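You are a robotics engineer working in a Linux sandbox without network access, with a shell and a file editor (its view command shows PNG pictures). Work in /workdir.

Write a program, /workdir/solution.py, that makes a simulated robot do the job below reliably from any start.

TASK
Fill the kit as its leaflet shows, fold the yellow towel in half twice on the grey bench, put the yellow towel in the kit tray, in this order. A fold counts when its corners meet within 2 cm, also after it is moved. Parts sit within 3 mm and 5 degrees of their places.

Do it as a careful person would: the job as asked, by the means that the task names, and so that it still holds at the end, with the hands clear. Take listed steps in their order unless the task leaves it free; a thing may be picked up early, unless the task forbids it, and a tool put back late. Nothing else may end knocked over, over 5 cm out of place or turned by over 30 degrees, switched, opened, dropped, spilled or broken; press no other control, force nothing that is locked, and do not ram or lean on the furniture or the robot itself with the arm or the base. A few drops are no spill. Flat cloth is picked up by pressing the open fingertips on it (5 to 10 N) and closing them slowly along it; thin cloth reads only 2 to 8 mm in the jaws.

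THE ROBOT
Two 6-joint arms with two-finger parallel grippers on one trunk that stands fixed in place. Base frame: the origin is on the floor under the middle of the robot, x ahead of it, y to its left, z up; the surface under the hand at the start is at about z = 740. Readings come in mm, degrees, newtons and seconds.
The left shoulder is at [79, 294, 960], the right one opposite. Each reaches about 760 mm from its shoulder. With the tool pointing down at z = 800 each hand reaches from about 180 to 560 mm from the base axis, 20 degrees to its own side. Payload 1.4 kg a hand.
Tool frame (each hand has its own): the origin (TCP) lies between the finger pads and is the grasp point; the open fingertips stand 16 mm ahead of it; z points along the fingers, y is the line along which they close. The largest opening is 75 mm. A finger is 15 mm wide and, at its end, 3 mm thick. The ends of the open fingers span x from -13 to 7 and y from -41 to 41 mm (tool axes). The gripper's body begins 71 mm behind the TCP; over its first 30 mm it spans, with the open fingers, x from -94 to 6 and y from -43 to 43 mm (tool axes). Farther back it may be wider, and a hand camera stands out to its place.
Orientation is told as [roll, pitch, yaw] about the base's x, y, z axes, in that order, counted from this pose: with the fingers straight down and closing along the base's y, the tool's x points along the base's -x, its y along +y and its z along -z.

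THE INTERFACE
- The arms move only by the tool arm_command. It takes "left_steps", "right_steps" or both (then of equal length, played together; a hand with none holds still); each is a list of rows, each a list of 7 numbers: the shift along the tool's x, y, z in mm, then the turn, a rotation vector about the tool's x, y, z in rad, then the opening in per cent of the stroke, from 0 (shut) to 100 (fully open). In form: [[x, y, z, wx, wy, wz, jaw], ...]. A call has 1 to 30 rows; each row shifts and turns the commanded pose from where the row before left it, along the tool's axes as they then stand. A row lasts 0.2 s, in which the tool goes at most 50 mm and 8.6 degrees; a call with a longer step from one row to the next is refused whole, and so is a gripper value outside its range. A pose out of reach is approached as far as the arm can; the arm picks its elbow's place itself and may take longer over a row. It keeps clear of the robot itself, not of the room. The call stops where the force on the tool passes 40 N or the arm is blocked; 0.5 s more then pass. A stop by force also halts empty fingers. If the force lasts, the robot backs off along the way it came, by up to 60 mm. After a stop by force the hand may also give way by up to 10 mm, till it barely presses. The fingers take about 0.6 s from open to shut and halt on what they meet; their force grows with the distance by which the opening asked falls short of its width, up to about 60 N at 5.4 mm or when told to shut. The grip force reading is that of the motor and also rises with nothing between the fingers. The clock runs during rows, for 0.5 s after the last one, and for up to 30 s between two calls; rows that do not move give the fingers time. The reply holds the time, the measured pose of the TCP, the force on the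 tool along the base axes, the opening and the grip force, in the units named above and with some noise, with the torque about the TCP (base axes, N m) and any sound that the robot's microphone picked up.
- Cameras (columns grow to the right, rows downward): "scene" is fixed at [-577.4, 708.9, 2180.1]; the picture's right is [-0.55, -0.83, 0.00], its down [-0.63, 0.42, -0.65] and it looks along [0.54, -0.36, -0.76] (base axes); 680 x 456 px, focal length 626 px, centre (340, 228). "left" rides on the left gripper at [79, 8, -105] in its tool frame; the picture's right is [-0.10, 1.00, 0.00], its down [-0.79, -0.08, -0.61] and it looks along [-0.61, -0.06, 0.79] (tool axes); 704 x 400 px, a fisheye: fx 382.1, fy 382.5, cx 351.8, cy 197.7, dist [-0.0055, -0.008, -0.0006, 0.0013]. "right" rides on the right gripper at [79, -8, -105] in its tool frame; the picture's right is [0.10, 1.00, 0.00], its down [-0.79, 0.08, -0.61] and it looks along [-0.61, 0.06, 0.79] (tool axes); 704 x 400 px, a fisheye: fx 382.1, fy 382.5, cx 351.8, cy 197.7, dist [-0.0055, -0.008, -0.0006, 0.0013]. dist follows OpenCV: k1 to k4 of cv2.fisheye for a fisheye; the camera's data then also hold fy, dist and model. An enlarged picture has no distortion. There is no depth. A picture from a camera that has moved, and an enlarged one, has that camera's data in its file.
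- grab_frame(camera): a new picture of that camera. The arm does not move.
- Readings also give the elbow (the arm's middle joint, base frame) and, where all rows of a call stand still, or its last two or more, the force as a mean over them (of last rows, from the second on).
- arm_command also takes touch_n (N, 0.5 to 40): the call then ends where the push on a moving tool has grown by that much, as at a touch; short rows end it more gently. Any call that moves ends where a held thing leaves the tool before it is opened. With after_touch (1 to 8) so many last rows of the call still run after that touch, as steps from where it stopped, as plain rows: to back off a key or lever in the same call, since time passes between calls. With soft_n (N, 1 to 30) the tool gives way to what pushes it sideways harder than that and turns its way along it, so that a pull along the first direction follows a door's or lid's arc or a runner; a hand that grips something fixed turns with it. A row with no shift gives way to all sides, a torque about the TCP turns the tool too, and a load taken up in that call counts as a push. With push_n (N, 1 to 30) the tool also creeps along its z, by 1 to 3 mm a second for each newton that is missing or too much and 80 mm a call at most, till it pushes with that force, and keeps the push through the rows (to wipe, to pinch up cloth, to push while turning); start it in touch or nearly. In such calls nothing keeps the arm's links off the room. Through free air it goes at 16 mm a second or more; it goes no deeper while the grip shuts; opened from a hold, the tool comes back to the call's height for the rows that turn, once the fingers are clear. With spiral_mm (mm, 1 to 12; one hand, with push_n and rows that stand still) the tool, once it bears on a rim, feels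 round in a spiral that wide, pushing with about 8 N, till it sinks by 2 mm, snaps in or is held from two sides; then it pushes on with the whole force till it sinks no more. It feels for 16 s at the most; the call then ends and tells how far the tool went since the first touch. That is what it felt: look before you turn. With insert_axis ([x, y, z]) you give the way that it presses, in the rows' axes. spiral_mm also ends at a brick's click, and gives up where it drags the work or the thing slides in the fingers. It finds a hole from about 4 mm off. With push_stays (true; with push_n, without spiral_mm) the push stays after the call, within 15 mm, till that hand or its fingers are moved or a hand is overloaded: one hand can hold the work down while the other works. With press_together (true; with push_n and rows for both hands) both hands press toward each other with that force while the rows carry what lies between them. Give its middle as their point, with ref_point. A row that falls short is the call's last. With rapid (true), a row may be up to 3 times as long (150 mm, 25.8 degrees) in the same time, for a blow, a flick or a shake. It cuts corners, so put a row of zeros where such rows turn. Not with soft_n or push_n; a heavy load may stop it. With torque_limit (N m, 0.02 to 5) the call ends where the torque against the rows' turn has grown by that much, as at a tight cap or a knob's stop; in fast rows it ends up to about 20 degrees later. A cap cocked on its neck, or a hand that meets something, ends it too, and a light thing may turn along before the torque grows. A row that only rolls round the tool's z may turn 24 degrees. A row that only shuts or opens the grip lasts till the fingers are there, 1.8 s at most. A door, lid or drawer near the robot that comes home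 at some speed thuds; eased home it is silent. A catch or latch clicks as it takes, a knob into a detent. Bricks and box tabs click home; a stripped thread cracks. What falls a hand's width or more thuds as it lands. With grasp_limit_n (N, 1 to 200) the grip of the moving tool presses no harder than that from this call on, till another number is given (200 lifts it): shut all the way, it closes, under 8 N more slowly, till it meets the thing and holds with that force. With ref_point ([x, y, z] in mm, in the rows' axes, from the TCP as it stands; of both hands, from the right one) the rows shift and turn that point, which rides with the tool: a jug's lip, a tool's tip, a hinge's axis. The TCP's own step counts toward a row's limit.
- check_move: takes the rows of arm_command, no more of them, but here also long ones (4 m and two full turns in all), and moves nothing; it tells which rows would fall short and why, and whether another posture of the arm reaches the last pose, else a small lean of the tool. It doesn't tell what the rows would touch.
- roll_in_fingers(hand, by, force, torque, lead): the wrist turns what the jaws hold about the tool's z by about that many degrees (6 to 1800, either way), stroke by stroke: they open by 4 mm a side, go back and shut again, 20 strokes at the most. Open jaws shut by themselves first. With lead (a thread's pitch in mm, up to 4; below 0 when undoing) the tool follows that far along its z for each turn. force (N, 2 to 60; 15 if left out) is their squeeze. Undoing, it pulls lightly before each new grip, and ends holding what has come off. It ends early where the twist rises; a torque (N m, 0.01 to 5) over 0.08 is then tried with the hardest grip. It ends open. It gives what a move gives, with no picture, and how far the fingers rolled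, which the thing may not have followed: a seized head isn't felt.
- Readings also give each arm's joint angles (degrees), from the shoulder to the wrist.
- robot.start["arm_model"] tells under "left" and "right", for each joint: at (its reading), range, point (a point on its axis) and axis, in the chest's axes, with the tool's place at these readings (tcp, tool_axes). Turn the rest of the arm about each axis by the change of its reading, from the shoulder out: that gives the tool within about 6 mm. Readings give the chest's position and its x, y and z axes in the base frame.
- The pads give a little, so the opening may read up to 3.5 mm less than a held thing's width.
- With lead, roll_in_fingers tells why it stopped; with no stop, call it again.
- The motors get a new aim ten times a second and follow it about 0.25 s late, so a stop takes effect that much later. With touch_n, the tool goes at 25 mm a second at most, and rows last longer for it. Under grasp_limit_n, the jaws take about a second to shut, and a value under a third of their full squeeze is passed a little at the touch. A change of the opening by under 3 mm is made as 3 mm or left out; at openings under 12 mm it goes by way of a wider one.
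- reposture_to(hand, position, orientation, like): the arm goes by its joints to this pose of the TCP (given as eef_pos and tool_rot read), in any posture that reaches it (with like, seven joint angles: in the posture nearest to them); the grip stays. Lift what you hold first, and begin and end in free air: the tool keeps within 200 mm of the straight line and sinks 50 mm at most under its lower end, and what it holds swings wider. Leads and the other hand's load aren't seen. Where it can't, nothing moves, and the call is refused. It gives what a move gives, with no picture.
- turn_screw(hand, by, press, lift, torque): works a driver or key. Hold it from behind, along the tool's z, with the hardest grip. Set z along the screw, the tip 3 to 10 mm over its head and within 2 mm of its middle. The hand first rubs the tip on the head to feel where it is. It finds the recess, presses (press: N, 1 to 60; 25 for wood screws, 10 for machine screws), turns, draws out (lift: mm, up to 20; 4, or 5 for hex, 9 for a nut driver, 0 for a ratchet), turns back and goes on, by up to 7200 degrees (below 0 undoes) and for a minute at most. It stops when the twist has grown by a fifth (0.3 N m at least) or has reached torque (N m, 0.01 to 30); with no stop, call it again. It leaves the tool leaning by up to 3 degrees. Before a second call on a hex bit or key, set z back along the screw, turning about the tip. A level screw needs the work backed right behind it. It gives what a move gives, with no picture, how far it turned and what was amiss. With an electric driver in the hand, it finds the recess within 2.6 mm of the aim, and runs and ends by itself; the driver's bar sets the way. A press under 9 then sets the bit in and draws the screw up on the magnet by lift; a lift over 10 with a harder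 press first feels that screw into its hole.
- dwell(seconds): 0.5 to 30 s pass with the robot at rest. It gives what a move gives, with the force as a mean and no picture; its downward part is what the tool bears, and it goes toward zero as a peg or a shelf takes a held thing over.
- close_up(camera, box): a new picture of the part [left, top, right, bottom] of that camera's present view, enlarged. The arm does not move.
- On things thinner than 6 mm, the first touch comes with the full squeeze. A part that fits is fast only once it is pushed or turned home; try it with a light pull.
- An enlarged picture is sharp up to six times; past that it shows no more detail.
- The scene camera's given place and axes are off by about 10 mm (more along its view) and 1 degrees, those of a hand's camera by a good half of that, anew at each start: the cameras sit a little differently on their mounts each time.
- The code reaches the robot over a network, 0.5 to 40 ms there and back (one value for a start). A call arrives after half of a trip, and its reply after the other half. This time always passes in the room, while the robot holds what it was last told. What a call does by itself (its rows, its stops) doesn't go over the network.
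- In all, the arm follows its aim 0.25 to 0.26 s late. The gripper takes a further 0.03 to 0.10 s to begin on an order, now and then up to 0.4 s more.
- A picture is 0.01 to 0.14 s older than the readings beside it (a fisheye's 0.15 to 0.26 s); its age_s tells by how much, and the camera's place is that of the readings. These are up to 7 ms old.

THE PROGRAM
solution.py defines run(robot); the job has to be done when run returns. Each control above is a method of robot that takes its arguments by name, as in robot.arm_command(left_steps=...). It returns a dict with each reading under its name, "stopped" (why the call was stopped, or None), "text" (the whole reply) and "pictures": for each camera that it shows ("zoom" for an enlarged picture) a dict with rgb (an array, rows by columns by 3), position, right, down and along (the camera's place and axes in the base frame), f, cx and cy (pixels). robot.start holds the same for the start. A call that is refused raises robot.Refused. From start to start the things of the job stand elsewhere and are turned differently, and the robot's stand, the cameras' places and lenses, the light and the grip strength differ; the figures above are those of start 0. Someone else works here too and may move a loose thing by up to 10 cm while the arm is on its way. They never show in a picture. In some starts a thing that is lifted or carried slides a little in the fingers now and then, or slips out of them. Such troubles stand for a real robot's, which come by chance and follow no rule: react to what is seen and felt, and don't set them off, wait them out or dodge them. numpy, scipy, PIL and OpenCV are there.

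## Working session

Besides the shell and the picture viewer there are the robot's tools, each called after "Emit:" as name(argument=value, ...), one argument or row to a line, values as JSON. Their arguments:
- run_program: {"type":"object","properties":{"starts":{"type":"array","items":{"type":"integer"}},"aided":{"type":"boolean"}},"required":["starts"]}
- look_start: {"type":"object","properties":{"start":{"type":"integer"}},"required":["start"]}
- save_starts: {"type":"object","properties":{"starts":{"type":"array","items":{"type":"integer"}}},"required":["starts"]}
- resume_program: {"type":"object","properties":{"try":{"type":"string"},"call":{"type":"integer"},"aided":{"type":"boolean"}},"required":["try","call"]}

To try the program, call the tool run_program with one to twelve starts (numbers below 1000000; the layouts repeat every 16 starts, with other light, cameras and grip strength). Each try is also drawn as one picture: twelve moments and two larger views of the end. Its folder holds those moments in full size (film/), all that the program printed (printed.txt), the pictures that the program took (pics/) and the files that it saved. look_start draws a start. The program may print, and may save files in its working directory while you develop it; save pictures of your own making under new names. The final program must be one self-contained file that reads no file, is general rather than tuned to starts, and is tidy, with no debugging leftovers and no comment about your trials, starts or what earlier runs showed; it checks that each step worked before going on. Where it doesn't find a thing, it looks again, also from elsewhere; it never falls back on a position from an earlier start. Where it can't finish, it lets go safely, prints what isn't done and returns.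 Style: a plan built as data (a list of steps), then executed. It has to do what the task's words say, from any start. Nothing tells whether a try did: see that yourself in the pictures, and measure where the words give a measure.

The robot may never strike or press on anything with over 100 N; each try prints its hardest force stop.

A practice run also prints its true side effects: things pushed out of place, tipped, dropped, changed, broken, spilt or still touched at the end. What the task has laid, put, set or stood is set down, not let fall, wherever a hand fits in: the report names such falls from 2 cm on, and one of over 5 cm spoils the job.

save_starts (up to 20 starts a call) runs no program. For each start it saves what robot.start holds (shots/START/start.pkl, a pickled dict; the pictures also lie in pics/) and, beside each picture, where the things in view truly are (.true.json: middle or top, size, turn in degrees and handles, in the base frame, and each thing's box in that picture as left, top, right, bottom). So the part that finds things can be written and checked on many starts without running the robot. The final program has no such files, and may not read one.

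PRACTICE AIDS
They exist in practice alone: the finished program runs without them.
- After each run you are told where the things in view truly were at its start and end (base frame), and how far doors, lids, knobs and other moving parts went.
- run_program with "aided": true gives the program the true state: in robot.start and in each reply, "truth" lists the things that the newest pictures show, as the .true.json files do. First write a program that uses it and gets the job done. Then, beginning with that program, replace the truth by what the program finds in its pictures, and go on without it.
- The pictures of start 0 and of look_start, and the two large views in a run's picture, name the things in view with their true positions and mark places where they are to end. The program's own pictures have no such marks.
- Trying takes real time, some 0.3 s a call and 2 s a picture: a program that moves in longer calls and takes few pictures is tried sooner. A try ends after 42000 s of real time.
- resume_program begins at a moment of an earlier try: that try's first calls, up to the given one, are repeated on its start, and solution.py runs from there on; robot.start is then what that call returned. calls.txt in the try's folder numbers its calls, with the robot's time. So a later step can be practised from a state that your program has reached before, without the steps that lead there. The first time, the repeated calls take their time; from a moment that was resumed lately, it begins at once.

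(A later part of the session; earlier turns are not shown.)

```bash
cd /workdir && wc -l src/*.py && cat src/a_base.py
```

```text
   492 src/a_base.py
   158 src/b_tray.py
   205 src/c_cell.py
   279 src/d_parts.py
    81 src/e_leaflet.py
   298 src/f_kit.py
   158 src/g_towel.py
   226 src/h_cloth.py
   188 src/i_fold.py
    81 src/j_plan.py
  2166 total
"""Fill the printing kit, fold the yellow towel twice and lay it in the kit tray.

Lengths are in mm. Places are given in the bench frame: its origin lies on the bench under the
middle of the tray as first found, x points to the tray's empty bay, y to the left and z up.
"""
import copy
import itertools
import re
from collections import Counter
from dataclasses import dataclass
from typing import Callable

import cv2
import numpy as np
from scipy import ndimage
from scipy.optimize import least_squares, linear_sum_assignment
from scipy.spatial.transform import Rotation

HANDS = ("left", "right")
BENCH_HEIGHT = 740.0
STROKE = 75.0
FINGERTIP = 16.0
LONGEST_ROW = (49.0, 8.4)
UP = np.array([0.0, 0.0, 1.0])
FINGERS_DOWN = np.diag([-1.0, 1.0, -1.0])


class Failure(Exception):
    """A step that could not be done."""


# ---------------------------------------------------------------- geometry

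def turn(vector):
    return Rotation.from_rotvec(vector).as_matrix()


def turn_vector(matrix):
    return Rotation.from_matrix(matrix).as_rotvec()


def yawed(degrees):
    return turn(np.radians(degrees) * UP)


def pose(position, axes=np.eye(3)):
    result = np.zeros(np.broadcast_shapes(np.shape(position)[:-1], axes.shape[:-2]) + (4, 4))
    result[..., :3, :3], result[..., :3, 3], result[..., 3, 3] = axes, position, 1
    return result


def twist(values):
    """The pose made of a shift and a rotation vector in degrees."""
    return pose(values[:3], turn(np.radians(values[3:])))


def inverse(frame):
    return np.linalg.inv(frame)


def apply(frame, points):
    return np.asarray(points, float) @ frame[:3, :3].T + frame[:3, 3]


def apply_each(frames, points):
    return points @ np.swapaxes(frames[..., :3, :3], -1, -2) + frames[..., None, :3, 3]


def shifted(frame, shift):
    return pose(shift) @ frame


def at_height(frame, z):
    return shifted(frame, (z - frame[2, 3]) * UP)


def blend(first, second, share):
    axes = first[:3, :3] @ turn(share * turn_vector(first[:3, :3].T @ second[:3, :3]))
    return pose(first[:3, 3] + share * (second[:3, 3] - first[:3, 3]), axes)


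def gap(first, second):
    """Distance and angle (degrees) between two poses."""
    step = inverse(first) @ second
    return length(step[:3, 3]), np.degrees(length(turn_vector(step[:3, :3])))


def length(vector):
    return np.linalg.norm(vector, axis=-1)


def unit(vector):
    return vector / (length(vector)[..., None] + 1e-12)


def outside(*excesses):
    """Distance from a box, given how far a point lies beyond each pair of its faces."""
    excess = np.stack(np.broadcast_arrays(*excesses), -1)
    return length(np.maximum(excess, 0)) + np.minimum(excess.max(-1), 0)


def left_of(vector):
    return np.stack([-vector[..., 1], vector[..., 0]], -1)


def heading(vector):
    return np.degrees(np.arctan2(vector[..., 1], vector[..., 0]))


def toward(degrees):
    return np.stack([np.cos(np.radians(degrees)), np.sin(np.radians(degrees))], -1)


def wrapped(degrees, period=360):
    return (degrees + period / 2) % period - period / 2


def raised(xy, z=0.0):
    xy = np.asarray(xy, float)[..., :2]
    return np.concatenate([xy, np.full(xy.shape[:-1] + (1,), z)], -1)


def levelled(frame):
    """The frame as it would stand upright on the bench."""
    return pose(raised(frame[:3, 3]), yawed(heading(frame[:3, 0])))


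def grid(low, high, step):
    xs, ys = (np.arange(a, b + step / 2, step) for a, b in zip(low, high))
    return np.stack(np.meshgrid(xs, ys, indexing="ij"), -1)


def hand_axes(yaw, lean=0.0, roll=0.0):
    """Fingers down, closing across `yaw`; they lean toward `yaw` and roll toward its left."""
    angles = np.stack(np.broadcast_arrays(yaw, roll, np.negative(lean)), -1)
    return Rotation.from_euler("ZXY", angles, degrees=True).as_matrix() @ FINGERS_DOWN


# ---------------------------------------------------------------- cameras

def sample(image, pixels):
    pixels = np.asarray(pixels, np.float32)
    rows = pixels.reshape(-1, 1, 2) if pixels.ndim == 2 else pixels
    values = cv2.remap(image, rows[..., 0], rows[..., 1], cv2.INTER_LINEAR)
    return values[:, 0] if pixels.ndim == 2 else values


def gripper_hulls(opening, back=58):
    """Corner points of both fingers and of their rail, in the tool frame."""
    inner = opening / 2
    finger = np.array([[7, inner, 16], [7, inner + 3, 16], [-13, inner, 16], [-13, inner + 3, 16],
                       [7, inner, -52], [7, inner + 28, -52], [-back, inner, -52], [-back, inner + 28, -52]])
    half = max(inner + 28, 45)
    rail = np.array(list(itertools.product((7, -94), np.linspace(-half, half, 5), (-56, -100))))
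    return [finger, finger * [1, -1, 1], rail]


class View:
    """A picture with its lens and its camera's pose."""

    def __init__(self, picture, frame=None):
        axes = np.array([picture["right"], picture["down"], picture["along"]]).T
        self.read_frame = pose(picture["position"], turn(turn_vector(axes)))
        self.frame = self.read_frame if frame is None else frame
        self.rgb = np.asarray(picture["rgb"], np.uint8)
        self.size = np.array(self.rgb.shape[1::-1])
        self.focal = np.array([picture["f"], picture.get("fy", picture["f"])])
        self.centre = np.array([picture["cx"], picture["cy"]]) - 0.5
        self.fisheye = np.r_[picture["dist"][::-1], 1] if picture.get("model") == "fisheye" else None
        self.clear = np.ones(self.rgb.shape[:2], np.float32)

    @property
    def eye(self):
        return self.frame[:3, 3]

    def pixels(self, local):
        """Pixels of points given in the camera's own axes."""
        if self.fisheye is None:
            return local[..., :2] / np.maximum(local[..., 2:], 1.0) * self.focal + self.centre
        angle = np.arctan2(length(local[..., :2]), local[..., 2])[..., None]
        return unit(local[..., :2]) * angle * np.polyval(self.fisheye, angle ** 2) * self.focal + self.centre

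    def project(self, points):
        return self.pixels(apply(inverse(self.frame), points))

    def rays(self, pixels):
        flat = (np.asarray(pixels, float) - self.centre) / self.focal
        radius = length(flat)[..., None]
        angle = np.arctan(radius)
        for _ in range(0 if self.fisheye is None else 6):
            angle = radius / np.polyval(self.fisheye, angle ** 2)
        return np.concatenate([unit(flat) * np.sin(angle), np.cos(angle)], -1) @ self.frame[:3, :3].T

    def onto(self, pixels, z):
        rays = self.rays(pixels)
        return self.eye + rays * (z - self.eye[2]) / np.minimum(rays[..., 2:], -1e-3)

    def hide(self, points, margin):
        """Mark the outline of these points as hidden."""
        hull = cv2.convexHull(np.clip(self.project(points), -9000, 9000).astype(np.int32))
        cv2.fillConvexPoly(self.clear, hull, 0)
        cv2.polylines(self.clear, [hull], True, 0, max(1, int(2 * margin)))

    def colours(self, points):
        """The colour seen at each point, and whether the point is in plain view."""
        pixels = self.project(points)
        return sample(self.rgb, pixels), sample(self.clear, pixels) > 0.99


# ---------------------------------------------------------------- arms

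class Arm:
    """Kinematics of one arm, with the errors of its readings as learnt from its camera.

    Angles are those of the six moving joints in radians, counted from a straight, level arm.
    """

    JOINTS = [0, 1, 3, 4, 5, 6]
    # Expected size of the errors: stand (mm, degrees), joints 2 to 6, camera mount, sag.
    ERROR_SIZE = np.array([60, 60, 4, 0.5, 0.5, 10, 0.5, 0.7, 3, 3, 3, 6, 6, 6, 0.5, 0.5, 0.5,
                           0.4, 0.4, 0.4, 0.3])
    USUAL_SAG = np.array([0.4, -0.2, 0.9, 0.4])
    STIFFNESS = np.array([80, 80, 80, 10, 10, 10]) * 1000.0
    FRICTION = np.radians([0.15, 0.4, 0.35, 0.28, 0.1, 0.2])
    # Balls (tool frame x, y, z, radius) that the robot keeps off its own body.
    GUARD = np.array([[x, side * y, z, radius] for side in (-1, 1) for x, y, z, radius in (
        (-9, 3, 4, 32), (-80, 27, -65, 27), (-5, 35, -58, 21), (91, 9, -127, 12), (-45, 0, -168, 35))])
    # Radii of the same balls, and of seven from the wrist back to the upper arm, that the two arms keep apart.
    BALL_RADII = np.array([22, 18, 15, 10, 60] * 2 + [35] + [55] * 6)

    def __init__(self, hand, start):
        model = start["arm_model"][hand]
        chest = np.array(start["chest position"])
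        points = np.array(model["point"])[self.JOINTS] + chest
        tool = pose(model["tcp"] + chest, turn(turn_vector(np.array(model["tool_axes"]).T)))
        wrist = points[5] + tool[:3, 2] * ((points[4] - points[5]) @ tool[:3, 2])
        self.hand = hand
        self.pivot = raised(points[0], points[1][2])
        self.links = length(np.diff([self.pivot, *points[1:4], wrist], axis=0))
        self.wrist = apply(inverse(tool), wrist)
        mirrored = -np.sign(model["axis"][0][2])
        travel = np.radians(np.array(model["range"]).T - model["at"])[:, self.JOINTS]
        self.limits = self.inverse_kinematics(tool) + np.sort(travel * [mirrored, 1, 1, 1, mirrored, mirrored], 0)
        self.lens = View(start["pictures"][hand])
        self.jaw = STROKE
        self.note(start)
        self.forget_command()
        self.read_mount = inverse(self.read_tool) @ self.lens.read_frame
        self.rough_stand = pose(-BENCH_HEIGHT * UP)
        self.set_errors(np.zeros(len(self.ERROR_SIZE)))
        self.calibrated = False

    def note(self, reply):
        if self.hand + "_eef_pos" in reply:
            axes = Rotation.from_euler("xyz", reply[self.hand + "_tool_rot"], degrees=True).as_matrix()
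            self.read_tool = pose(reply[self.hand + "_eef_pos"], axes @ FINGERS_DOWN)
            self.width = reply[self.hand + "_width"]

    def forget_command(self):
        self.command, self.lead = self.read_tool, np.zeros(6)

    def rows_through(self, tools, openings):
        """Command rows through these poses, one each; every joint is led by as much as friction holds it back."""
        commands, last = [self.command], self.inverse_kinematics(self.command) - self.lead
        for angles in self.allowed(self.angles_for(np.array(tools))):
            self.lead, last = np.clip(self.lead + 4 * (angles - last), -self.FRICTION, self.FRICTION), angles
            command = self.forward_kinematics(angles + self.lead)
            commands.append(blend(commands[-1], command, 1 / max(1, *np.divide(gap(commands[-1], command), LONGEST_ROW))))
        self.command = commands[-1]
        steps = inverse(commands[:-1]) @ commands[1:]
        jaws = np.broadcast_to(openings, len(tools)) * 100 / STROKE
        rows = np.c_[steps[:, :3, 3], turn_vector(steps[:, :3, :3]), np.clip(jaws, 0, 100)]
        return np.where(abs(rows) < 1e-8, 0, rows)

    def set_errors(self, errors):
        self.errors = errors
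        self.stand = self.rough_stand @ pose(self.pivot) @ twist(errors[:6]) @ pose(-self.pivot)
        self.offsets = np.radians(np.r_[0, errors[6:11]])
        self.mount = self.read_mount @ twist(errors[11:17])
        self.sag = np.radians(self.USUAL_SAG + errors[17:])

    def inverse_kinematics(self, tool):
        wrist = tool[..., :3, :3] @ self.wrist + tool[..., :3, 3] - self.pivot
        azimuth = np.arctan2(wrist[..., 1], wrist[..., 0])
        axes = turn(-azimuth[..., None] * UP) @ tool[..., :3, :3] @ FINGERS_DOWN
        pitch = np.arctan2(axes[..., 0, 2], axes[..., 2, 2]) + np.pi / 2
        offset, upper, fore, hand = self.links
        out = length(wrist[..., :2]) - offset - hand * np.cos(pitch)
        down = -wrist[..., 2] - hand * np.sin(pitch)
        elbow = np.arccos(np.clip((out ** 2 + down ** 2 - upper ** 2 - fore ** 2) / (2 * upper * fore), -1, 1))
        shoulder = np.arctan2(down, out) - np.arctan2(fore * np.sin(elbow), upper + fore * np.cos(elbow))
        return np.stack([-azimuth, shoulder, elbow, pitch - shoulder - elbow,
                         -np.arcsin(np.clip(axes[..., 1, 2], -1, 1)),
                         np.arctan2(axes[..., 1, 0], axes[..., 1, 1])], -1)

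    def forward_kinematics(self, angles):
        slopes = np.cumsum(angles[..., 1:4], -1)
        out, down = self.links[0] + np.cos(slopes) @ self.links[1:], np.sin(slopes) @ self.links[1:]
        wrist = np.stack([out * np.cos(angles[..., 0]), -out * np.sin(angles[..., 0]), -down], -1)
        hand = Rotation.from_euler("YXZ", np.concatenate([slopes[..., 2:] - np.pi / 2, angles[..., 4:]], -1))
        axes = turn(-angles[..., :1] * UP) @ hand.as_matrix() @ FINGERS_DOWN
        return pose(self.pivot + wrist - axes @ self.wrist, axes)

    def deviation(self, angles):
        """True joint angles less the read ones."""
        levers = np.cos(np.cumsum(angles[..., 1:4], -1))
        side, pitch = angles[..., 4], angles[..., 1:4].sum(-1)
        loads = np.stack([levers @ [1, 0.7, 0.3] - 1, levers[..., 1:] @ [1, 0.4] - 1,
                          levers[..., 2] * (0.4 + 0.6 * np.cos(side)), -np.sin(side) * np.sin(pitch)], -1)
        result = np.zeros_like(angles) + self.offsets
        result[..., 1:5] += self.sag * loads
        return result

    def true_pose(self, read_tool):
        angles = self.inverse_kinematics(read_tool)
        return self.stand @ self.forward_kinematics(angles + self.deviation(angles))

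    def angles_for(self, tool):
        """The joint readings at which the tool truly has this pose."""
        angles = self.inverse_kinematics(inverse(self.stand) @ tool)
        return angles - self.deviation(angles - self.deviation(angles))

    def allowed(self, angles):
        """The nearest angles that keep off the joints' ends and off a stretched elbow."""
        return np.clip(angles, self.limits[0] + np.radians([1, 1, 22, 1, 1, 1]), self.limits[1] - np.radians(1))

    def slack(self, tool):
        """Degrees left to the nearest joint limit or to a stretched elbow; negative out of reach."""
        angles = self.angles_for(np.asarray(tool))
        room = np.minimum(angles - self.limits[0], self.limits[1] - angles).min(-1)
        return np.degrees(np.minimum(room, angles[..., 2] - np.radians(16)))

    def body_room(self, tool):
        """Distance of the hand from the robot's own platform, shoulders and mast."""
        x, y, z = np.moveaxis(apply_each(inverse(self.stand) @ tool, self.GUARD[:, :3]), -1, 0)
        platform = outside(x - 158, abs(y) - 432, abs(z - 828) - 33)
        shoulders = outside(np.hypot(x - 60, abs(y) - 300) - 55, abs(z - 920) - 60)
        return (np.min([platform, shoulders, np.hypot(x, y) - 60], 0) - self.GUARD[:, 3]).min(-1)

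    def balls(self, tools):
        """The middles of the balls that cover the hand and the arm, for each tool pose."""
        angles = self.angles_for(tools)
        slopes = np.cumsum(angles[:, 1:4], -1)
        links = (self.links[1:] * np.clip(np.subtract.outer(np.linspace(2, 0.5, 7), [0, 1, 2]), 0, 1)).T
        out, down = self.links[0] + np.cos(slopes) @ links, np.sin(slopes) @ links
        forearm = np.stack([out * np.cos(angles[:, :1]), -out * np.sin(angles[:, :1]), -down], -1)
        return np.concatenate([apply_each(tools, self.GUARD[:, :3]), apply(self.stand, self.pivot + forearm)], 1)

    def preloaded(self, tool, force):
        """The pose to aim at so that the fingertips, held at `tool`, exert this force."""
        angles = self.angles_for(tool)
        tips = self.true_pose(self.forward_kinematics(angles + 1e-4 * np.eye(7, 6))) @ [0, 0, FINGERTIP, 1]
        torques = (tips[:6, :3] - tips[6, :3]) @ force / 1e-4
        return self.true_pose(self.forward_kinematics(angles + torques / self.STIFFNESS))

    @property
    def tool(self):
        return self.true_pose(self.read_tool)

    @property
    def aim(self):
        """Where the tool was last sent."""
        return self.true_pose(self.forward_kinematics(self.inverse_kinematics(self.command) - self.lead))

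    @property
    def shoulder(self):
        return apply(self.stand, self.pivot)

    def bearing(self, point):
        return heading(np.asarray(point)[..., :2] - self.shoulder[:2])

    def outline(self, opening):
        """Points on the outside of the hand and its camera, in the tool frame."""
        camera = self.mount[:3, 3] + np.array(list(itertools.product((-18, 22), (-20, 20), (-24, 8))))
        wrist = self.wrist + np.array(list(itertools.product((-55, 55), (-55, 55), (0,))))
        return np.vstack(gripper_hulls(opening) + [camera, wrist])

    def joint_path(self, tools):
        """Poses a row apart that lead through these poses with the joints turning evenly."""
        corners = self.allowed(self.angles_for(np.array(tools)))
        angles = np.vstack([np.linspace(*ends, 200) for ends in zip(corners, corners[1:])])
        fine = self.true_pose(self.forward_kinematics(angles))
        steps = inverse(fine[:-1]) @ fine[1:]
        effort = np.cumsum(np.maximum(length(steps[:, :3, 3]) / 38, length(turn_vector(steps[:, :3, :3])) / 0.11))
        return fine[1:][np.searchsorted(effort, np.linspace(0, effort[-1], int(effort[-1]) + 2)[1:])]

    def calibrate(self, sightings):
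        """Fit the errors to pairs of read and true camera poses; returns each pair's misfit."""
        read, true = (np.array(frames) for frames in zip(*sightings))
        if len(sightings) == 1:
            self.rough_stand = levelled(true[0]) @ inverse(levelled(read[0])) @ pose(-BENCH_HEIGHT * UP)
        ahead = pose([0, 0, 220])

        def misfits(errors):
            self.set_errors(errors)
            off = inverse(true @ ahead) @ self.true_pose(read @ inverse(self.read_mount)) @ self.mount @ ahead
            return np.c_[off[:, :3, 3] / 0.5, np.degrees(turn_vector(off[:, :3, :3])) / 0.15]

        def residuals(errors):
            return np.r_[misfits(errors).ravel(), errors / self.ERROR_SIZE]

        best = least_squares(residuals, self.errors, x_scale=self.ERROR_SIZE, method="lm", ftol=1e-4)
        return np.sqrt(np.mean(misfits(best.x) ** 2, 1))


def arms_apart(first, second):
    """The room between two arms, each given with its tool poses, for every pair of poses."""
    ones, others = (arm.balls(tools) for arm, tools in (first, second))
    distances = length(ones[:, None, :, None] - others[:, None])
    return (distances - np.add.outer(Arm.BALL_RADII, Arm.BALL_RADII)).min((2, 3))


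class Rig:
    """Moves the arms and takes pictures, all in the bench frame."""

    def __init__(self, robot):
        self.robot = robot
        self.left, self.right = self.arms = [Arm(hand, robot.start) for hand in HANDS]

    def other(self, arm):
        return self.right if arm is self.left else self.left

    def call(self, control, **arguments):
        reply = getattr(self.robot, control)(**arguments)
        for arm in self.arms:
            arm.note(reply)
        return reply

    def play(self, rows, **options):
        """Send rows for one or both arms; returns why they were stopped, if they were."""
        steps = {arm.hand + "_steps": values.tolist() for arm, values in rows.items()}
        reply = self.call("arm_command", **steps, **options)
        for arm, values in rows.items():
            arm.jaw = values[-1, 6] * STROKE / 100
            if reply["stopped"] or f"{arm.hand} hand out of reach" in reply["text"]:
                arm.forget_command()
        return reply["stopped"]

    def follow(self, paths, openings=None, **options):
        """Take each arm through its poses, a row each; cloth that brushes off the fingers does not end the move."""
        done, count = 0, max(map(len, paths.values()))
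        jaws = {arm: np.broadcast_to(arm.jaw if openings is None else openings, count) for arm in paths}
        while done < count:
            part = slice(done, done + 30)
            stopped = self.play({arm: arm.rows_through(paths[arm][part], jaws[arm][part]) for arm in paths}, **options)
            loss = re.search(r"row (\d+).*left the tool", stopped or "")
            if stopped and not loss:
                return
            done += max(int(loss[1]) - 1, 1) if loss else 30

    def move(self, paths, step=39.0, rest=0, **options):
        """Take each arm in straight lines through its poses, the arms keeping time."""
        corners = {arm: [arm.aim, *path] for arm, path in paths.items()}
        fine = {arm: [] for arm in paths}
        for k in range(max(map(len, paths.values()))):
            spans = np.array([gap(*path[k:k + 2]) for path in corners.values()])
            count = max(1, int(np.ceil((spans / [step, 6.5]).max())))
            for arm, path in corners.items():
                fine[arm] += [blend(*path[k:k + 2], (i + 1) / count) for i in range(count)]
        self.follow({arm: path + path[-1:] * rest for arm, path in fine.items()}, **options)

    def settle(self, goals, tolerance=1.5, tries=3):
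        """Make up for what friction leaves undone."""
        for _ in range(tries):
            misses = {arm: (goal - arm.tool)[:3, 3] for arm, goal in goals.items()}
            SETTLE.append(round(float(max(map(length, misses.values()))), 1))
            if max(map(length, misses.values())) <= tolerance:
                return
            self.move({arm: [shifted(arm.aim, 0.7 * miss)] for arm, miss in misses.items()}, step=3, rest=1)

    def set_jaws(self, openings, **options):
        self.play({arm: np.array([[0] * 6 + [100 * openings[arm] / STROKE]] * 2) for arm in openings}, **options)

    def bear_down(self, arms, newtons):
        """Press on what the hands touch with this force."""
        self.move({arm: [arm.preloaded(arm.tool, -newtons * UP)] for arm in arms}, step=6, rest=1)

    def look(self, arm, at=None):
        """A picture from the hand's camera, enlarged round the points `at` if given."""
        if at is None:
            picture = self.call("grab_frame", camera=arm.hand)["pictures"][arm.hand]
        else:
            pixels = arm.lens.pixels(apply(inverse(arm.tool @ arm.mount), at))
            low = np.clip(pixels.min(0), 0, arm.lens.size - 40)
            high = np.clip(pixels.max(0), low + 40, arm.lens.size)
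            box = [int(value) for value in (*low, *high)]
            picture = self.call("close_up", camera=arm.hand, box=box)["pictures"]["zoom"]
        view = View(picture)
        view.frame = arm.tool @ arm.mount @ inverse(arm.read_tool @ arm.read_mount) @ view.read_frame
        for hull in gripper_hulls(arm.width):
            view.hide(apply(arm.tool, hull), view.focal[0] * (0.02 if arm.calibrated else 0.06))
        return view
```

```bash
cd /workdir && cat src/g_towel.py
```

```text
# ---------------------------------------------------------------- seeing the towel

TOWEL_SIDE = 320.0
CELL = 2.0


@dataclass
class Corner:
    """A corner of an outline: its tip, where its two sides would meet, their angle and the heading that halves it."""

    tip: np.ndarray
    apex: np.ndarray
    angle: float
    inward: float

    @property
    def bluntness(self):
        return float((self.tip - self.apex) @ toward(self.inward))

    @property
    def doubt(self):
        """How unlike one of the towel's own corners it is."""
        return abs(self.angle - 88) / (15 if self.angle > 88 else 30) + max(self.bluntness - 6, 0) / 5


class Shape:
    """The towel's outline on the bench: points a cell apart, running anticlockwise."""

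    def __init__(self, mask, origin, convex):
        contours = cv2.findContours(np.uint8(mask), cv2.RETR_EXTERNAL, cv2.CHAIN_APPROX_NONE)[0]
        contour = max(contours, key=cv2.contourArea)
        contour = cv2.convexHull(contour, clockwise=True) if convex else contour
        points = origin + CELL * contour[:, 0, ::-1]
        run = np.cumsum(length(points - np.roll(points, 1, 0)))
        points = [np.interp(np.arange(0, run[-1], CELL), run, axis, period=run[-1]) for axis in points.T]
        self.points = ndimage.gaussian_filter1d(points, 1.2, mode="wrap").T
        self.area = cv2.contourArea(contour) * CELL ** 2

    def corners(self):
        def chord(first, last):
            return unit(np.roll(self.points, -last, 0) - np.roll(self.points, -first, 0))

        bend = wrapped(heading(chord(0, 14)) - heading(chord(-14, 0)))
        corners = []
        for k in np.flatnonzero((bend > 28) & (bend == ndimage.maximum_filter1d(bend, 31, mode="wrap"))):
            near, before, after = np.roll(self.points, 12 - k, 0)[:25], chord(-28, -12)[k], chord(12, 28)[k]
            angle = 180 - wrapped(heading(after) - heading(before))
            inward = heading(after) + angle / 2
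            apex = near[0] + before * np.linalg.lstsq(np.c_[before, after], near[-1] - near[0], rcond=0.1)[0][0]
            corners.append(Corner(near[np.argmin(near @ toward(inward))], apex, angle, inward))
        return corners

    def quadrangle(self):
        """The corners next to those of the outline's rectangle: near right, far right, far left and near left."""
        frame, size, _ = self.rectangle()
        places = apply(frame, raised(size / 2 * [[-1, -1], [1, -1], [1, 1], [-1, 1]]))[:, :2]
        corners = self.corners() or [Corner(place, place, 180, 0) for place in places]
        return [min(corners, key=lambda corner: length(corner.tip - place)) for place in places]

    def rectangle(self):
        """The rectangle along the outline's sides: its frame, its size and how far the outline strays from it."""
        middle, size, yaw = cv2.minAreaRect(np.float32(self.points))

        def strays(values):
            x, y, _ = apply(inverse(pose(raised(values[:2]), yawed(values[2]))), raised(self.points)).T
            return outside(abs(x) - values[3] / 2, abs(y) - values[4] / 2)

        size = size if round((yaw - wrapped(yaw, 90)) / 90) % 2 == 0 else size[::-1]
        best = least_squares(strays, [*middle, wrapped(yaw, 90), *size], loss="cauchy", f_scale=2.0).x
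        return pose(raised(best[:2]), yawed(best[2])), best[3:], abs(strays(best)).max()


def local_mean(values, mask, spread):
    weights = cv2.GaussianBlur(np.float32(mask), (0, 0), spread / CELL)
    return cv2.GaussianBlur(np.float32(values * mask), (0, 0), spread / CELL) / (weights + 1e-9)


def towel_cells(work, view, cells):
    """Which cells of the bench this picture shows, and which of them the towel covers."""
    for order, frame in known_frames(work, None).items():
        view.hide(body_points(order.kind, frame, 3), 2)
    pixels = view.project(cells)
    colours = sample(balanced(work, view), pixels)
    seen = (sample(view.clear, pixels) > 0.99) & (unit(view.eye - cells)[..., 2] > 0.55)
    seen &= work.leaflet_room(cells) > 4
    view.hide(tray_box(work.tray), 3)
    on_bench = seen & (sample(view.clear, pixels) > 0.99)
    saturation = length(chroma(colours)) * seen
    dyed = on_bench & (saturation > 0.55 * np.median(np.r_[saturation[on_bench & (saturation > 0.33)], 0.6]))
    dyed = cv2.morphologyEx(np.uint8(dyed), cv2.MORPH_OPEN, np.ones((3, 3))) > 0
    away = ndimage.distance_transform_edt(~dyed) * CELL
    red, green, blue = np.moveaxis(colours, -1, 0)
    cloth, bench = local_mean(red, dyed, 16), local_mean(red, on_bench & (away > 12), 20)
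    white = on_bench & (away < 22) & (red > np.maximum((cloth + bench) / 2, 1.1 * bench))
    # The tray's wood is yellowish too, but pale where it is lit.
    yellowness = np.maximum(green - blue, red - green) * seen
    in_tray = ~on_bench & (yellowness > 0.62 * np.median(np.r_[yellowness[yellowness > 0.5], [0.8] * 500]))
    return seen, dyed | white | in_tray


def see_towel(work, level=2.0, convex=False):
    """Look at the towel from above, first where it is expected, till all its outline is seen."""
    cells = raised(grid(*BENCH + [[4], [-4]], CELL), level)
    unknown = (work.leaflet_room(cells) > 12) & (parts_room(work, cells, None) > 40)
    covered, bare, mask = np.zeros((3, *cells.shape[:2]), bool)
    wanted = work.towel_area
    for _ in range(10):
        wanted = wanted[work.random.permutation(len(wanted))[:80]]
        arm = min(work.arms, key=lambda arm: length(wanted.mean(0) + [0, 200, 0] - arm.shoulder))
        work.park(work.other(arm))
        if not work.face(arm, wanted, border=14, within=650, steepness=0.72).any() and mask.any():
            break
        work.tag = 'towel'
        seen, cloth = towel_cells(work, work.look(arm), cells)
        covered, bare, unknown = covered | cloth, bare | seen & ~cloth, unknown & ~seen
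        mask = ndimage.binary_fill_holes(ndimage.binary_closing(covered & ~bare, iterations=2))
        labels, _ = ndimage.label(ndimage.binary_opening(mask, iterations=2))
        sizes = np.bincount(labels.ravel(), minlength=2)[1:] * CELL ** 2
        mask = (labels == np.argmax(sizes) + 1) & (sizes.max() > 2500)
        away = ndimage.distance_transform_edt(~mask) * CELL * mask.any()
        if (unknown & ~mask & (away < 7)).sum() < 10:
            break
        wanted = cells[unknown & (away < 70)]
    if not mask.any():
        raise Failure("the towel is nowhere to be seen")
    work.towel = Shape(mask, cells[0, 0, :2], convex)
    work.towel_area = cells[(away > 10) & (away < 20)]
    VIEWS[-1].update(shape=work.towel.points)
    show(work)


def lying_end(work, guess, width, lifted):
    """The frame of the strip's end, with x along the strip, as both hands see it past the points `lifted`."""
    cells = apply(guess, raised(grid([-80, -width / 2 - 50], [60, width / 2 + 50], CELL), 2))
    points, covered = [], []
    for arm in work.arms:
        work.tag = 'snap'
        view = work.look(arm)
        view.hide(lifted, 4)
        seen, cloth = towel_cells(work, view, cells)
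        points.append(cells[seen])
        covered.append(cloth[seen])
    points, covered = np.concatenate(points), np.concatenate(covered)

    def frame(values):
        return guess @ pose(raised(values[:2]), yawed(values[2]))

    def misfits(values, blur):
        x, y, _ = apply(inverse(frame(values)), points).T
        return np.r_[0.5 - 0.5 * np.tanh(outside(-x, abs(y) - width / 2) / blur) - covered, 0.01 * values]

    values = np.zeros(3)
    for blur in (12, 3):
        values = least_squares(misfits, values, args=(blur,)).x
    log('lying end', values, len(points), covered.mean(), np.mean(abs(misfits(values, 1)) > 0.5), apply(frame(values), [0, -width / 2, 0]))
    return frame(values)
```

```bash
cd /workdir && cat src/h_cloth.py
```

```text
# ---------------------------------------------------------------- handling cloth

PINCH_FORCE = 10.0
# Turns of a hand about the axes of a hanger, those that disturb the cloth least coming first.
NUDGE_COST = np.array([1, 0.3, 1.3])
NUDGES = np.array(sorted(itertools.product(range(-72, 73, 8), repeat=3), key=lambda angles: length(NUDGE_COST * angles)))
IMPOSSIBLE = 1000


def tip_pose(place, axes):
    """The hand's pose with the lowest edge of its fingertips at this place."""
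    drop = np.minimum(axes[..., 2, 0] * 7, axes[..., 2, 0] * -13)
    return pose(place - FINGERTIP * axes[..., 2] - drop[..., None] * UP, axes)


def hand_room(work, arm, tools, opening=20.0):
    """How freely the hand can take each pose; negative where it cannot."""
    room = np.minimum(arm.slack(tools) - 2, arm.body_room(tools) - 8)
    shape = hand_points(arm, opening)
    points, margin = apply_each(tools[room > 0], shape), np.where(shape[:, 2] > -20, -10, 8)
    rooms = [points[..., 2] - margin, work.leaflet_room(points) - 10, work.tray_room(points) - margin / 2,
             parts_room(work, points, None) - 4]
    room[room > 0] = np.minimum(room[room > 0], np.min(rooms, (0, 2), initial=10))
    return room


def cheapest(choices):
    """Given each hand's poses with their costs: the best set in which the arms keep apart, and its cost."""
    picks = {arm: np.argsort(costs)[:90] for arm, (_, costs) in choices.items()}
    tools, costs = ([choices[arm][column][pick] for arm, pick in picks.items()] for column in (0, 1))
    total = costs[0]
    if len(choices) == 2:
        total = np.add.outer(*costs) + crowding(arms_apart(*zip(choices, tools)) / 5)
    best = np.unravel_index(np.argmin(total), total.shape)
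    return {arm: poses[k] for arm, poses, k in zip(choices, tools, best)}, total[best]


def crowding(room):
    """The cost of having so little room."""
    return 5 * np.maximum(5 - room, 0) + IMPOSSIBLE * (room <= 0)


def eased(work, tools, bar=np.eye(4)):
    """The poses nearest to these that the hands can take with their fingertips in the same places."""
    for count, enough in ((1, 15), (300, IMPOSSIBLE), (len(NUDGES), np.inf)):
        turns = bar[:3, :3] @ turn(np.radians(NUDGES[:count])) @ bar[:3, :3].T
        choices = {}
        for arm, tool in tools.items():
            poses = pose(apply(tool, FINGERTIP * UP), turns @ tool[:3, :3]) @ pose(-FINGERTIP * UP)
            choices[arm] = poses, length(NUDGES[:count] * NUDGE_COST) + crowding(hand_room(work, arm, poses))
        best, cost = cheapest(choices)
        if cost < enough:
            break
    return best


def pinches(work, arm, place, axis, play, tilt):
    """Poses for a pinch that closes within `play` degrees of the heading `axis`, with their costs."""
    flip, slew, lean = (values.ravel() for values in
                        np.meshgrid([-90, 90], np.arange(-play, play + 1, 10), np.arange(-30, 55, 3)))
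    tools = tip_pose(place, turn(np.radians(tilt) * raised(toward(axis - 90))) @ hand_axes(axis + flip + slew, lean))
    room = np.minimum(hand_room(work, arm, tools, 55), arm.slack(shifted(tools, 40 * UP)))
    return tools, abs(lean) + 1.7 * abs(slew) + 12 * abs(arm.angles_for(tools)[:, 5]) + crowding(room)


def plan_pinch(work, places, axis, play=0, tilt=0.0):
    """The best hands and poses for pinches at one or two places on the bench, or None."""
    places = raised(places)
    places[:, 2] = TRAY_FLOOR * (work.tray_room(places + UP) < 0)
    plans = [cheapest({arm: pinches(work, arm, place, axis, play, tilt) for arm, place in zip(arms, places)})
             for arms in itertools.permutations(work.arms, len(places))
             if unit(places[0] - places[-1]) @ unit(arms[0].shoulder - arms[-1].shoulder) > -0.3]
    tools, cost = min(plans, key=lambda plan: plan[1])
    return tools if cost < IMPOSSIBLE else None


def has_cloth(arm):
    return arm.width > 0.6


def pinch(work, tools, opening, pinned=np.zeros(3)):
    """Press the open fingertips on the cloth and gather it."""
    for arm in work.arms:
        if arm not in tools:
            work.park(arm)
    aside = 120 * (len(tools) - 1) * unit(work.left.shoulder - work.right.shoulder)
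    above = eased(work, {arm: shifted(tool, 85 * UP + (aside if arm is work.left else -aside)) for arm, tool in tools.items()})
    for arm in sorted(above, key=work.is_parked):
        arm.jaw = opening
        work.reach(arm, above[arm], 120)
    work.move({arm: [shifted(tool, 55 * UP), shifted(tool, 12 * UP)] for arm, tool in tools.items()}, step=20, rest=1)
    work.move({arm: [shifted(tool, UP)] for arm, tool in tools.items()}, step=6)
    work.bear_down(tools, PINCH_FORCE)
    work_jaws(work, tools, [*np.arange(opening - 4, 0, -4), 0, 0], pinned)
    say(work, 'pinned', {a: apply(a.tool, 16 * UP) - apply(t, 16 * UP) - (opening - a.width) / 2 * pinned for a, t in tools.items()})
    say(work, 'shut')
    if not all(map(has_cloth, tools)):
        raise Failure("the fingers did not catch the cloth")


def work_jaws(work, arms, openings, pinned):
    """Take the jaws through these openings; the finger on the side `pinned` stays in its place."""
    paths = {arm: [shifted(arm.aim, (arm.jaw - opening) / 2 * pinned) for opening in openings] for arm in arms}
    work.follow(paths, openings, grasp_limit_n=200)


def take_near_end(work, depth):
    """Take both layers of the folded towel by the end next to the robot, gathering `depth` of it."""
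    right, _, _, left = (corner.apex for corner in work.towel.quadrangle())
    across, opening = unit(left - right), depth + 12
    along = -left_of(across)
    places = np.array([right + 28 * across, left - 28 * across]) + (depth - opening / 2) * along
    tools = plan_pinch(work, places, heading(along), tilt=1.5)
    if tools is None:
        raise Failure("the towel's near end cannot be reached")
    log('near end', [(a.hand, round(heading(-t[:3, 0])), round(t[1, 2] * 57)) for a, t in tools.items()])
    pinch(work, tools, opening, raised(along))
    return Hanger(work, tools, 180)


def scoop(work, side):
    """Pin the bundle with the left hand, and push its edge along the y axis of `side` into the right jaws."""
    (left, right), inward = work.arms, side[:3, 0]
    tools, cost = cheapest({arm: pinches(work, arm, apply(side, place), heading(inward), 0, tilt)
                            for arm, place, tilt in ((left, [118, 0, 5], -22), (right, [43, 0, 12], 18))})
    if cost >= IMPOSSIBLE:
        raise Failure("the folded towel cannot be reached")
    lower = -np.sign(tools[right][2, 1])

    def scooping(x, z=0.0, tilt=18.0, opening=60.0):
        axes = turn(np.radians(18 - tilt) * side[:3, 1]) @ tools[right][:3, :3]
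        return tip_pose(apply(side, [x, 0, z]) - lower * (opening / 2 + 3) * axes[:, 1], axes)

    left.jaw, right.jaw = 0, 60
    for arm, tool in ((left, tools[left]), (right, scooping(-12, -3))):
        work.reach(arm, shifted(tool, 50 * UP))
        work.move({arm: [shifted(tool, 10 * UP), tool]}, step=7, rest=1)
    work.bear_down([left], 5)
    stations = np.vstack([np.linspace([-8, -4, 18, 60], [22, -4, 18, 60], 7), np.linspace([24, -4, 22, 57], [36, -1, 52, 32], 6)])
    work.follow({right: [scooping(*station) for station in stations]}, stations[:, 3])
    log('push', (right.tool - scooping(0, 0, *stations[-1, 2:]))[:3, 3])
    work_jaws(work, [right], [24, 16, 8, 0, 0], lower * right.tool[:3, 1])
    say(work, 'scooped')
    work.tag = 'snap'
    behind = apply(side, raised(grid([-6, -24], [18, 24], CELL), 2))
    view = work.look(right)
    left_behind = length(chroma(sample(balanced(work, view), view.project(behind))))[view.colours(behind)[1]] > 0.45
    log('behind', len(left_behind), left_behind.sum())
    if right.width < 3.6 or left_behind.sum() > 0.3 * len(left_behind):
        raise Failure("the fingers did not catch all layers")
    work.move({left: [shifted(left.tool, 60 * UP)]}, step=15)
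    return Hanger(work, [right], heading(inward))


class Hanger:
    """The hands that hold the cloth, moved as one rigid bar.

    The bar's frame lies midway between the fingertips, with y along the bar; the cloth trails along x.
    """

    def __init__(self, work, arms, trailing):
        tips = [apply(arm.tool, FINGERTIP * UP) for arm in arms]
        if len(tips) == 2:
            trailing += wrapped(heading(tips[0] - tips[1]) + 90 - trailing, 180)
        self.work = work
        self.frame = pose(raised(np.mean(tips, 0)), yawed(trailing))
        self.hands = {arm: inverse(at_height(self.frame, tip[2])) @ arm.tool for arm, tip in zip(arms, tips)}
        self.sides = {arm: np.sign(round(apply(hand, FINGERTIP * UP)[1])) for arm, hand in self.hands.items()}

    @property
    def place(self):
        return self.frame[:2, 3]

    @property
    def loaded(self):
        return all(map(has_cloth, self.hands))

    def go(self, frames, step=25.0, rest=0):
        """Carry the bar through these frames."""
        stations = [eased(self.work, {arm: frame @ hand for arm, hand in self.hands.items()}, frame) for frame in frames]
        self.work.move({arm: [tools[arm] for tools in stations] for arm in self.hands}, step, rest)
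        self.frame = frames[-1]

    def widen(self, distance):
        self.hands = {arm: shifted(hand, [0, self.sides[arm] * distance / 2, 0]) for arm, hand in self.hands.items()}

    def tighten(self):
        """Draw the hands apart till the cloth holds them back; returns how far apart they are then."""
        for _ in range(10):
            self.widen(24)
            self.go([self.frame], 6, 1)
            asked, span = (length(np.subtract(*(apply(tool, FINGERTIP * UP) for tool in tools)))
                           for tools in (self.hands.values(), [arm.tool for arm in self.hands]))
            if asked - span > 11 or not self.loaded:
                break
        log('taut', asked, span)
        self.widen(span - asked - 3)
        return span

    def lay(self, end, hang, run_up=np.inf):
        """Lay the cloth, which hangs that far down, on what is under the frame `end`, and let go there."""
        stations = [(min(1.07 * hang + 25, run_up), hang + 25, 0), (min(1.07 * hang, run_up - 15), 0.97 * hang, 0),
                    (0.8 * hang, 0.8 * hang, 0), (0.47 * hang, 0.47 * hang + 5, 10), (20, 28, 30), (0, 10, 35)]
        frames = [end @ twist([x, 0, z, 0, -tilt, 0]) for x, z, tilt in stations]
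        self.go(frames[:1], rest=3)
        say(self.work, 'hung')
        self.go(frames[1:], rest=1)
        self.work.set_jaws({arm: 22 for arm in self.hands})
        self.go([end @ twist([-22, 0, 55, 0, -30, 0])], 15)
        self.widen(90)
        self.go([end @ twist([-10, 0, 110, 0, -10, 0])])
        say(self.work, 'laid')
        self.work.expect_towel(end, [-35, -180], [hang + 45, 180])

    def put_down(self, end, depth):
        """Let go so that the gathered cloth unfolds onto the y axis of the frame `end`."""
        self.go([end @ twist([depth + 8, 0, 36, 0, -20, 0]), end @ twist([depth, 0, 21, 0, -27, 0])], 10, 1)
        say(self.work, 'down')
        work_jaws(self.work, self.hands, [10, 22, 36, 50, 50], end[:3, 0])
        say(self.work, 'open')
        self.go([end @ twist([depth - 25, 0, 70, 0, -25, 0])], 15)
        self.widen(90)
        self.go([end @ pose([depth, 0, 120])])
        say(self.work, 'left')
```

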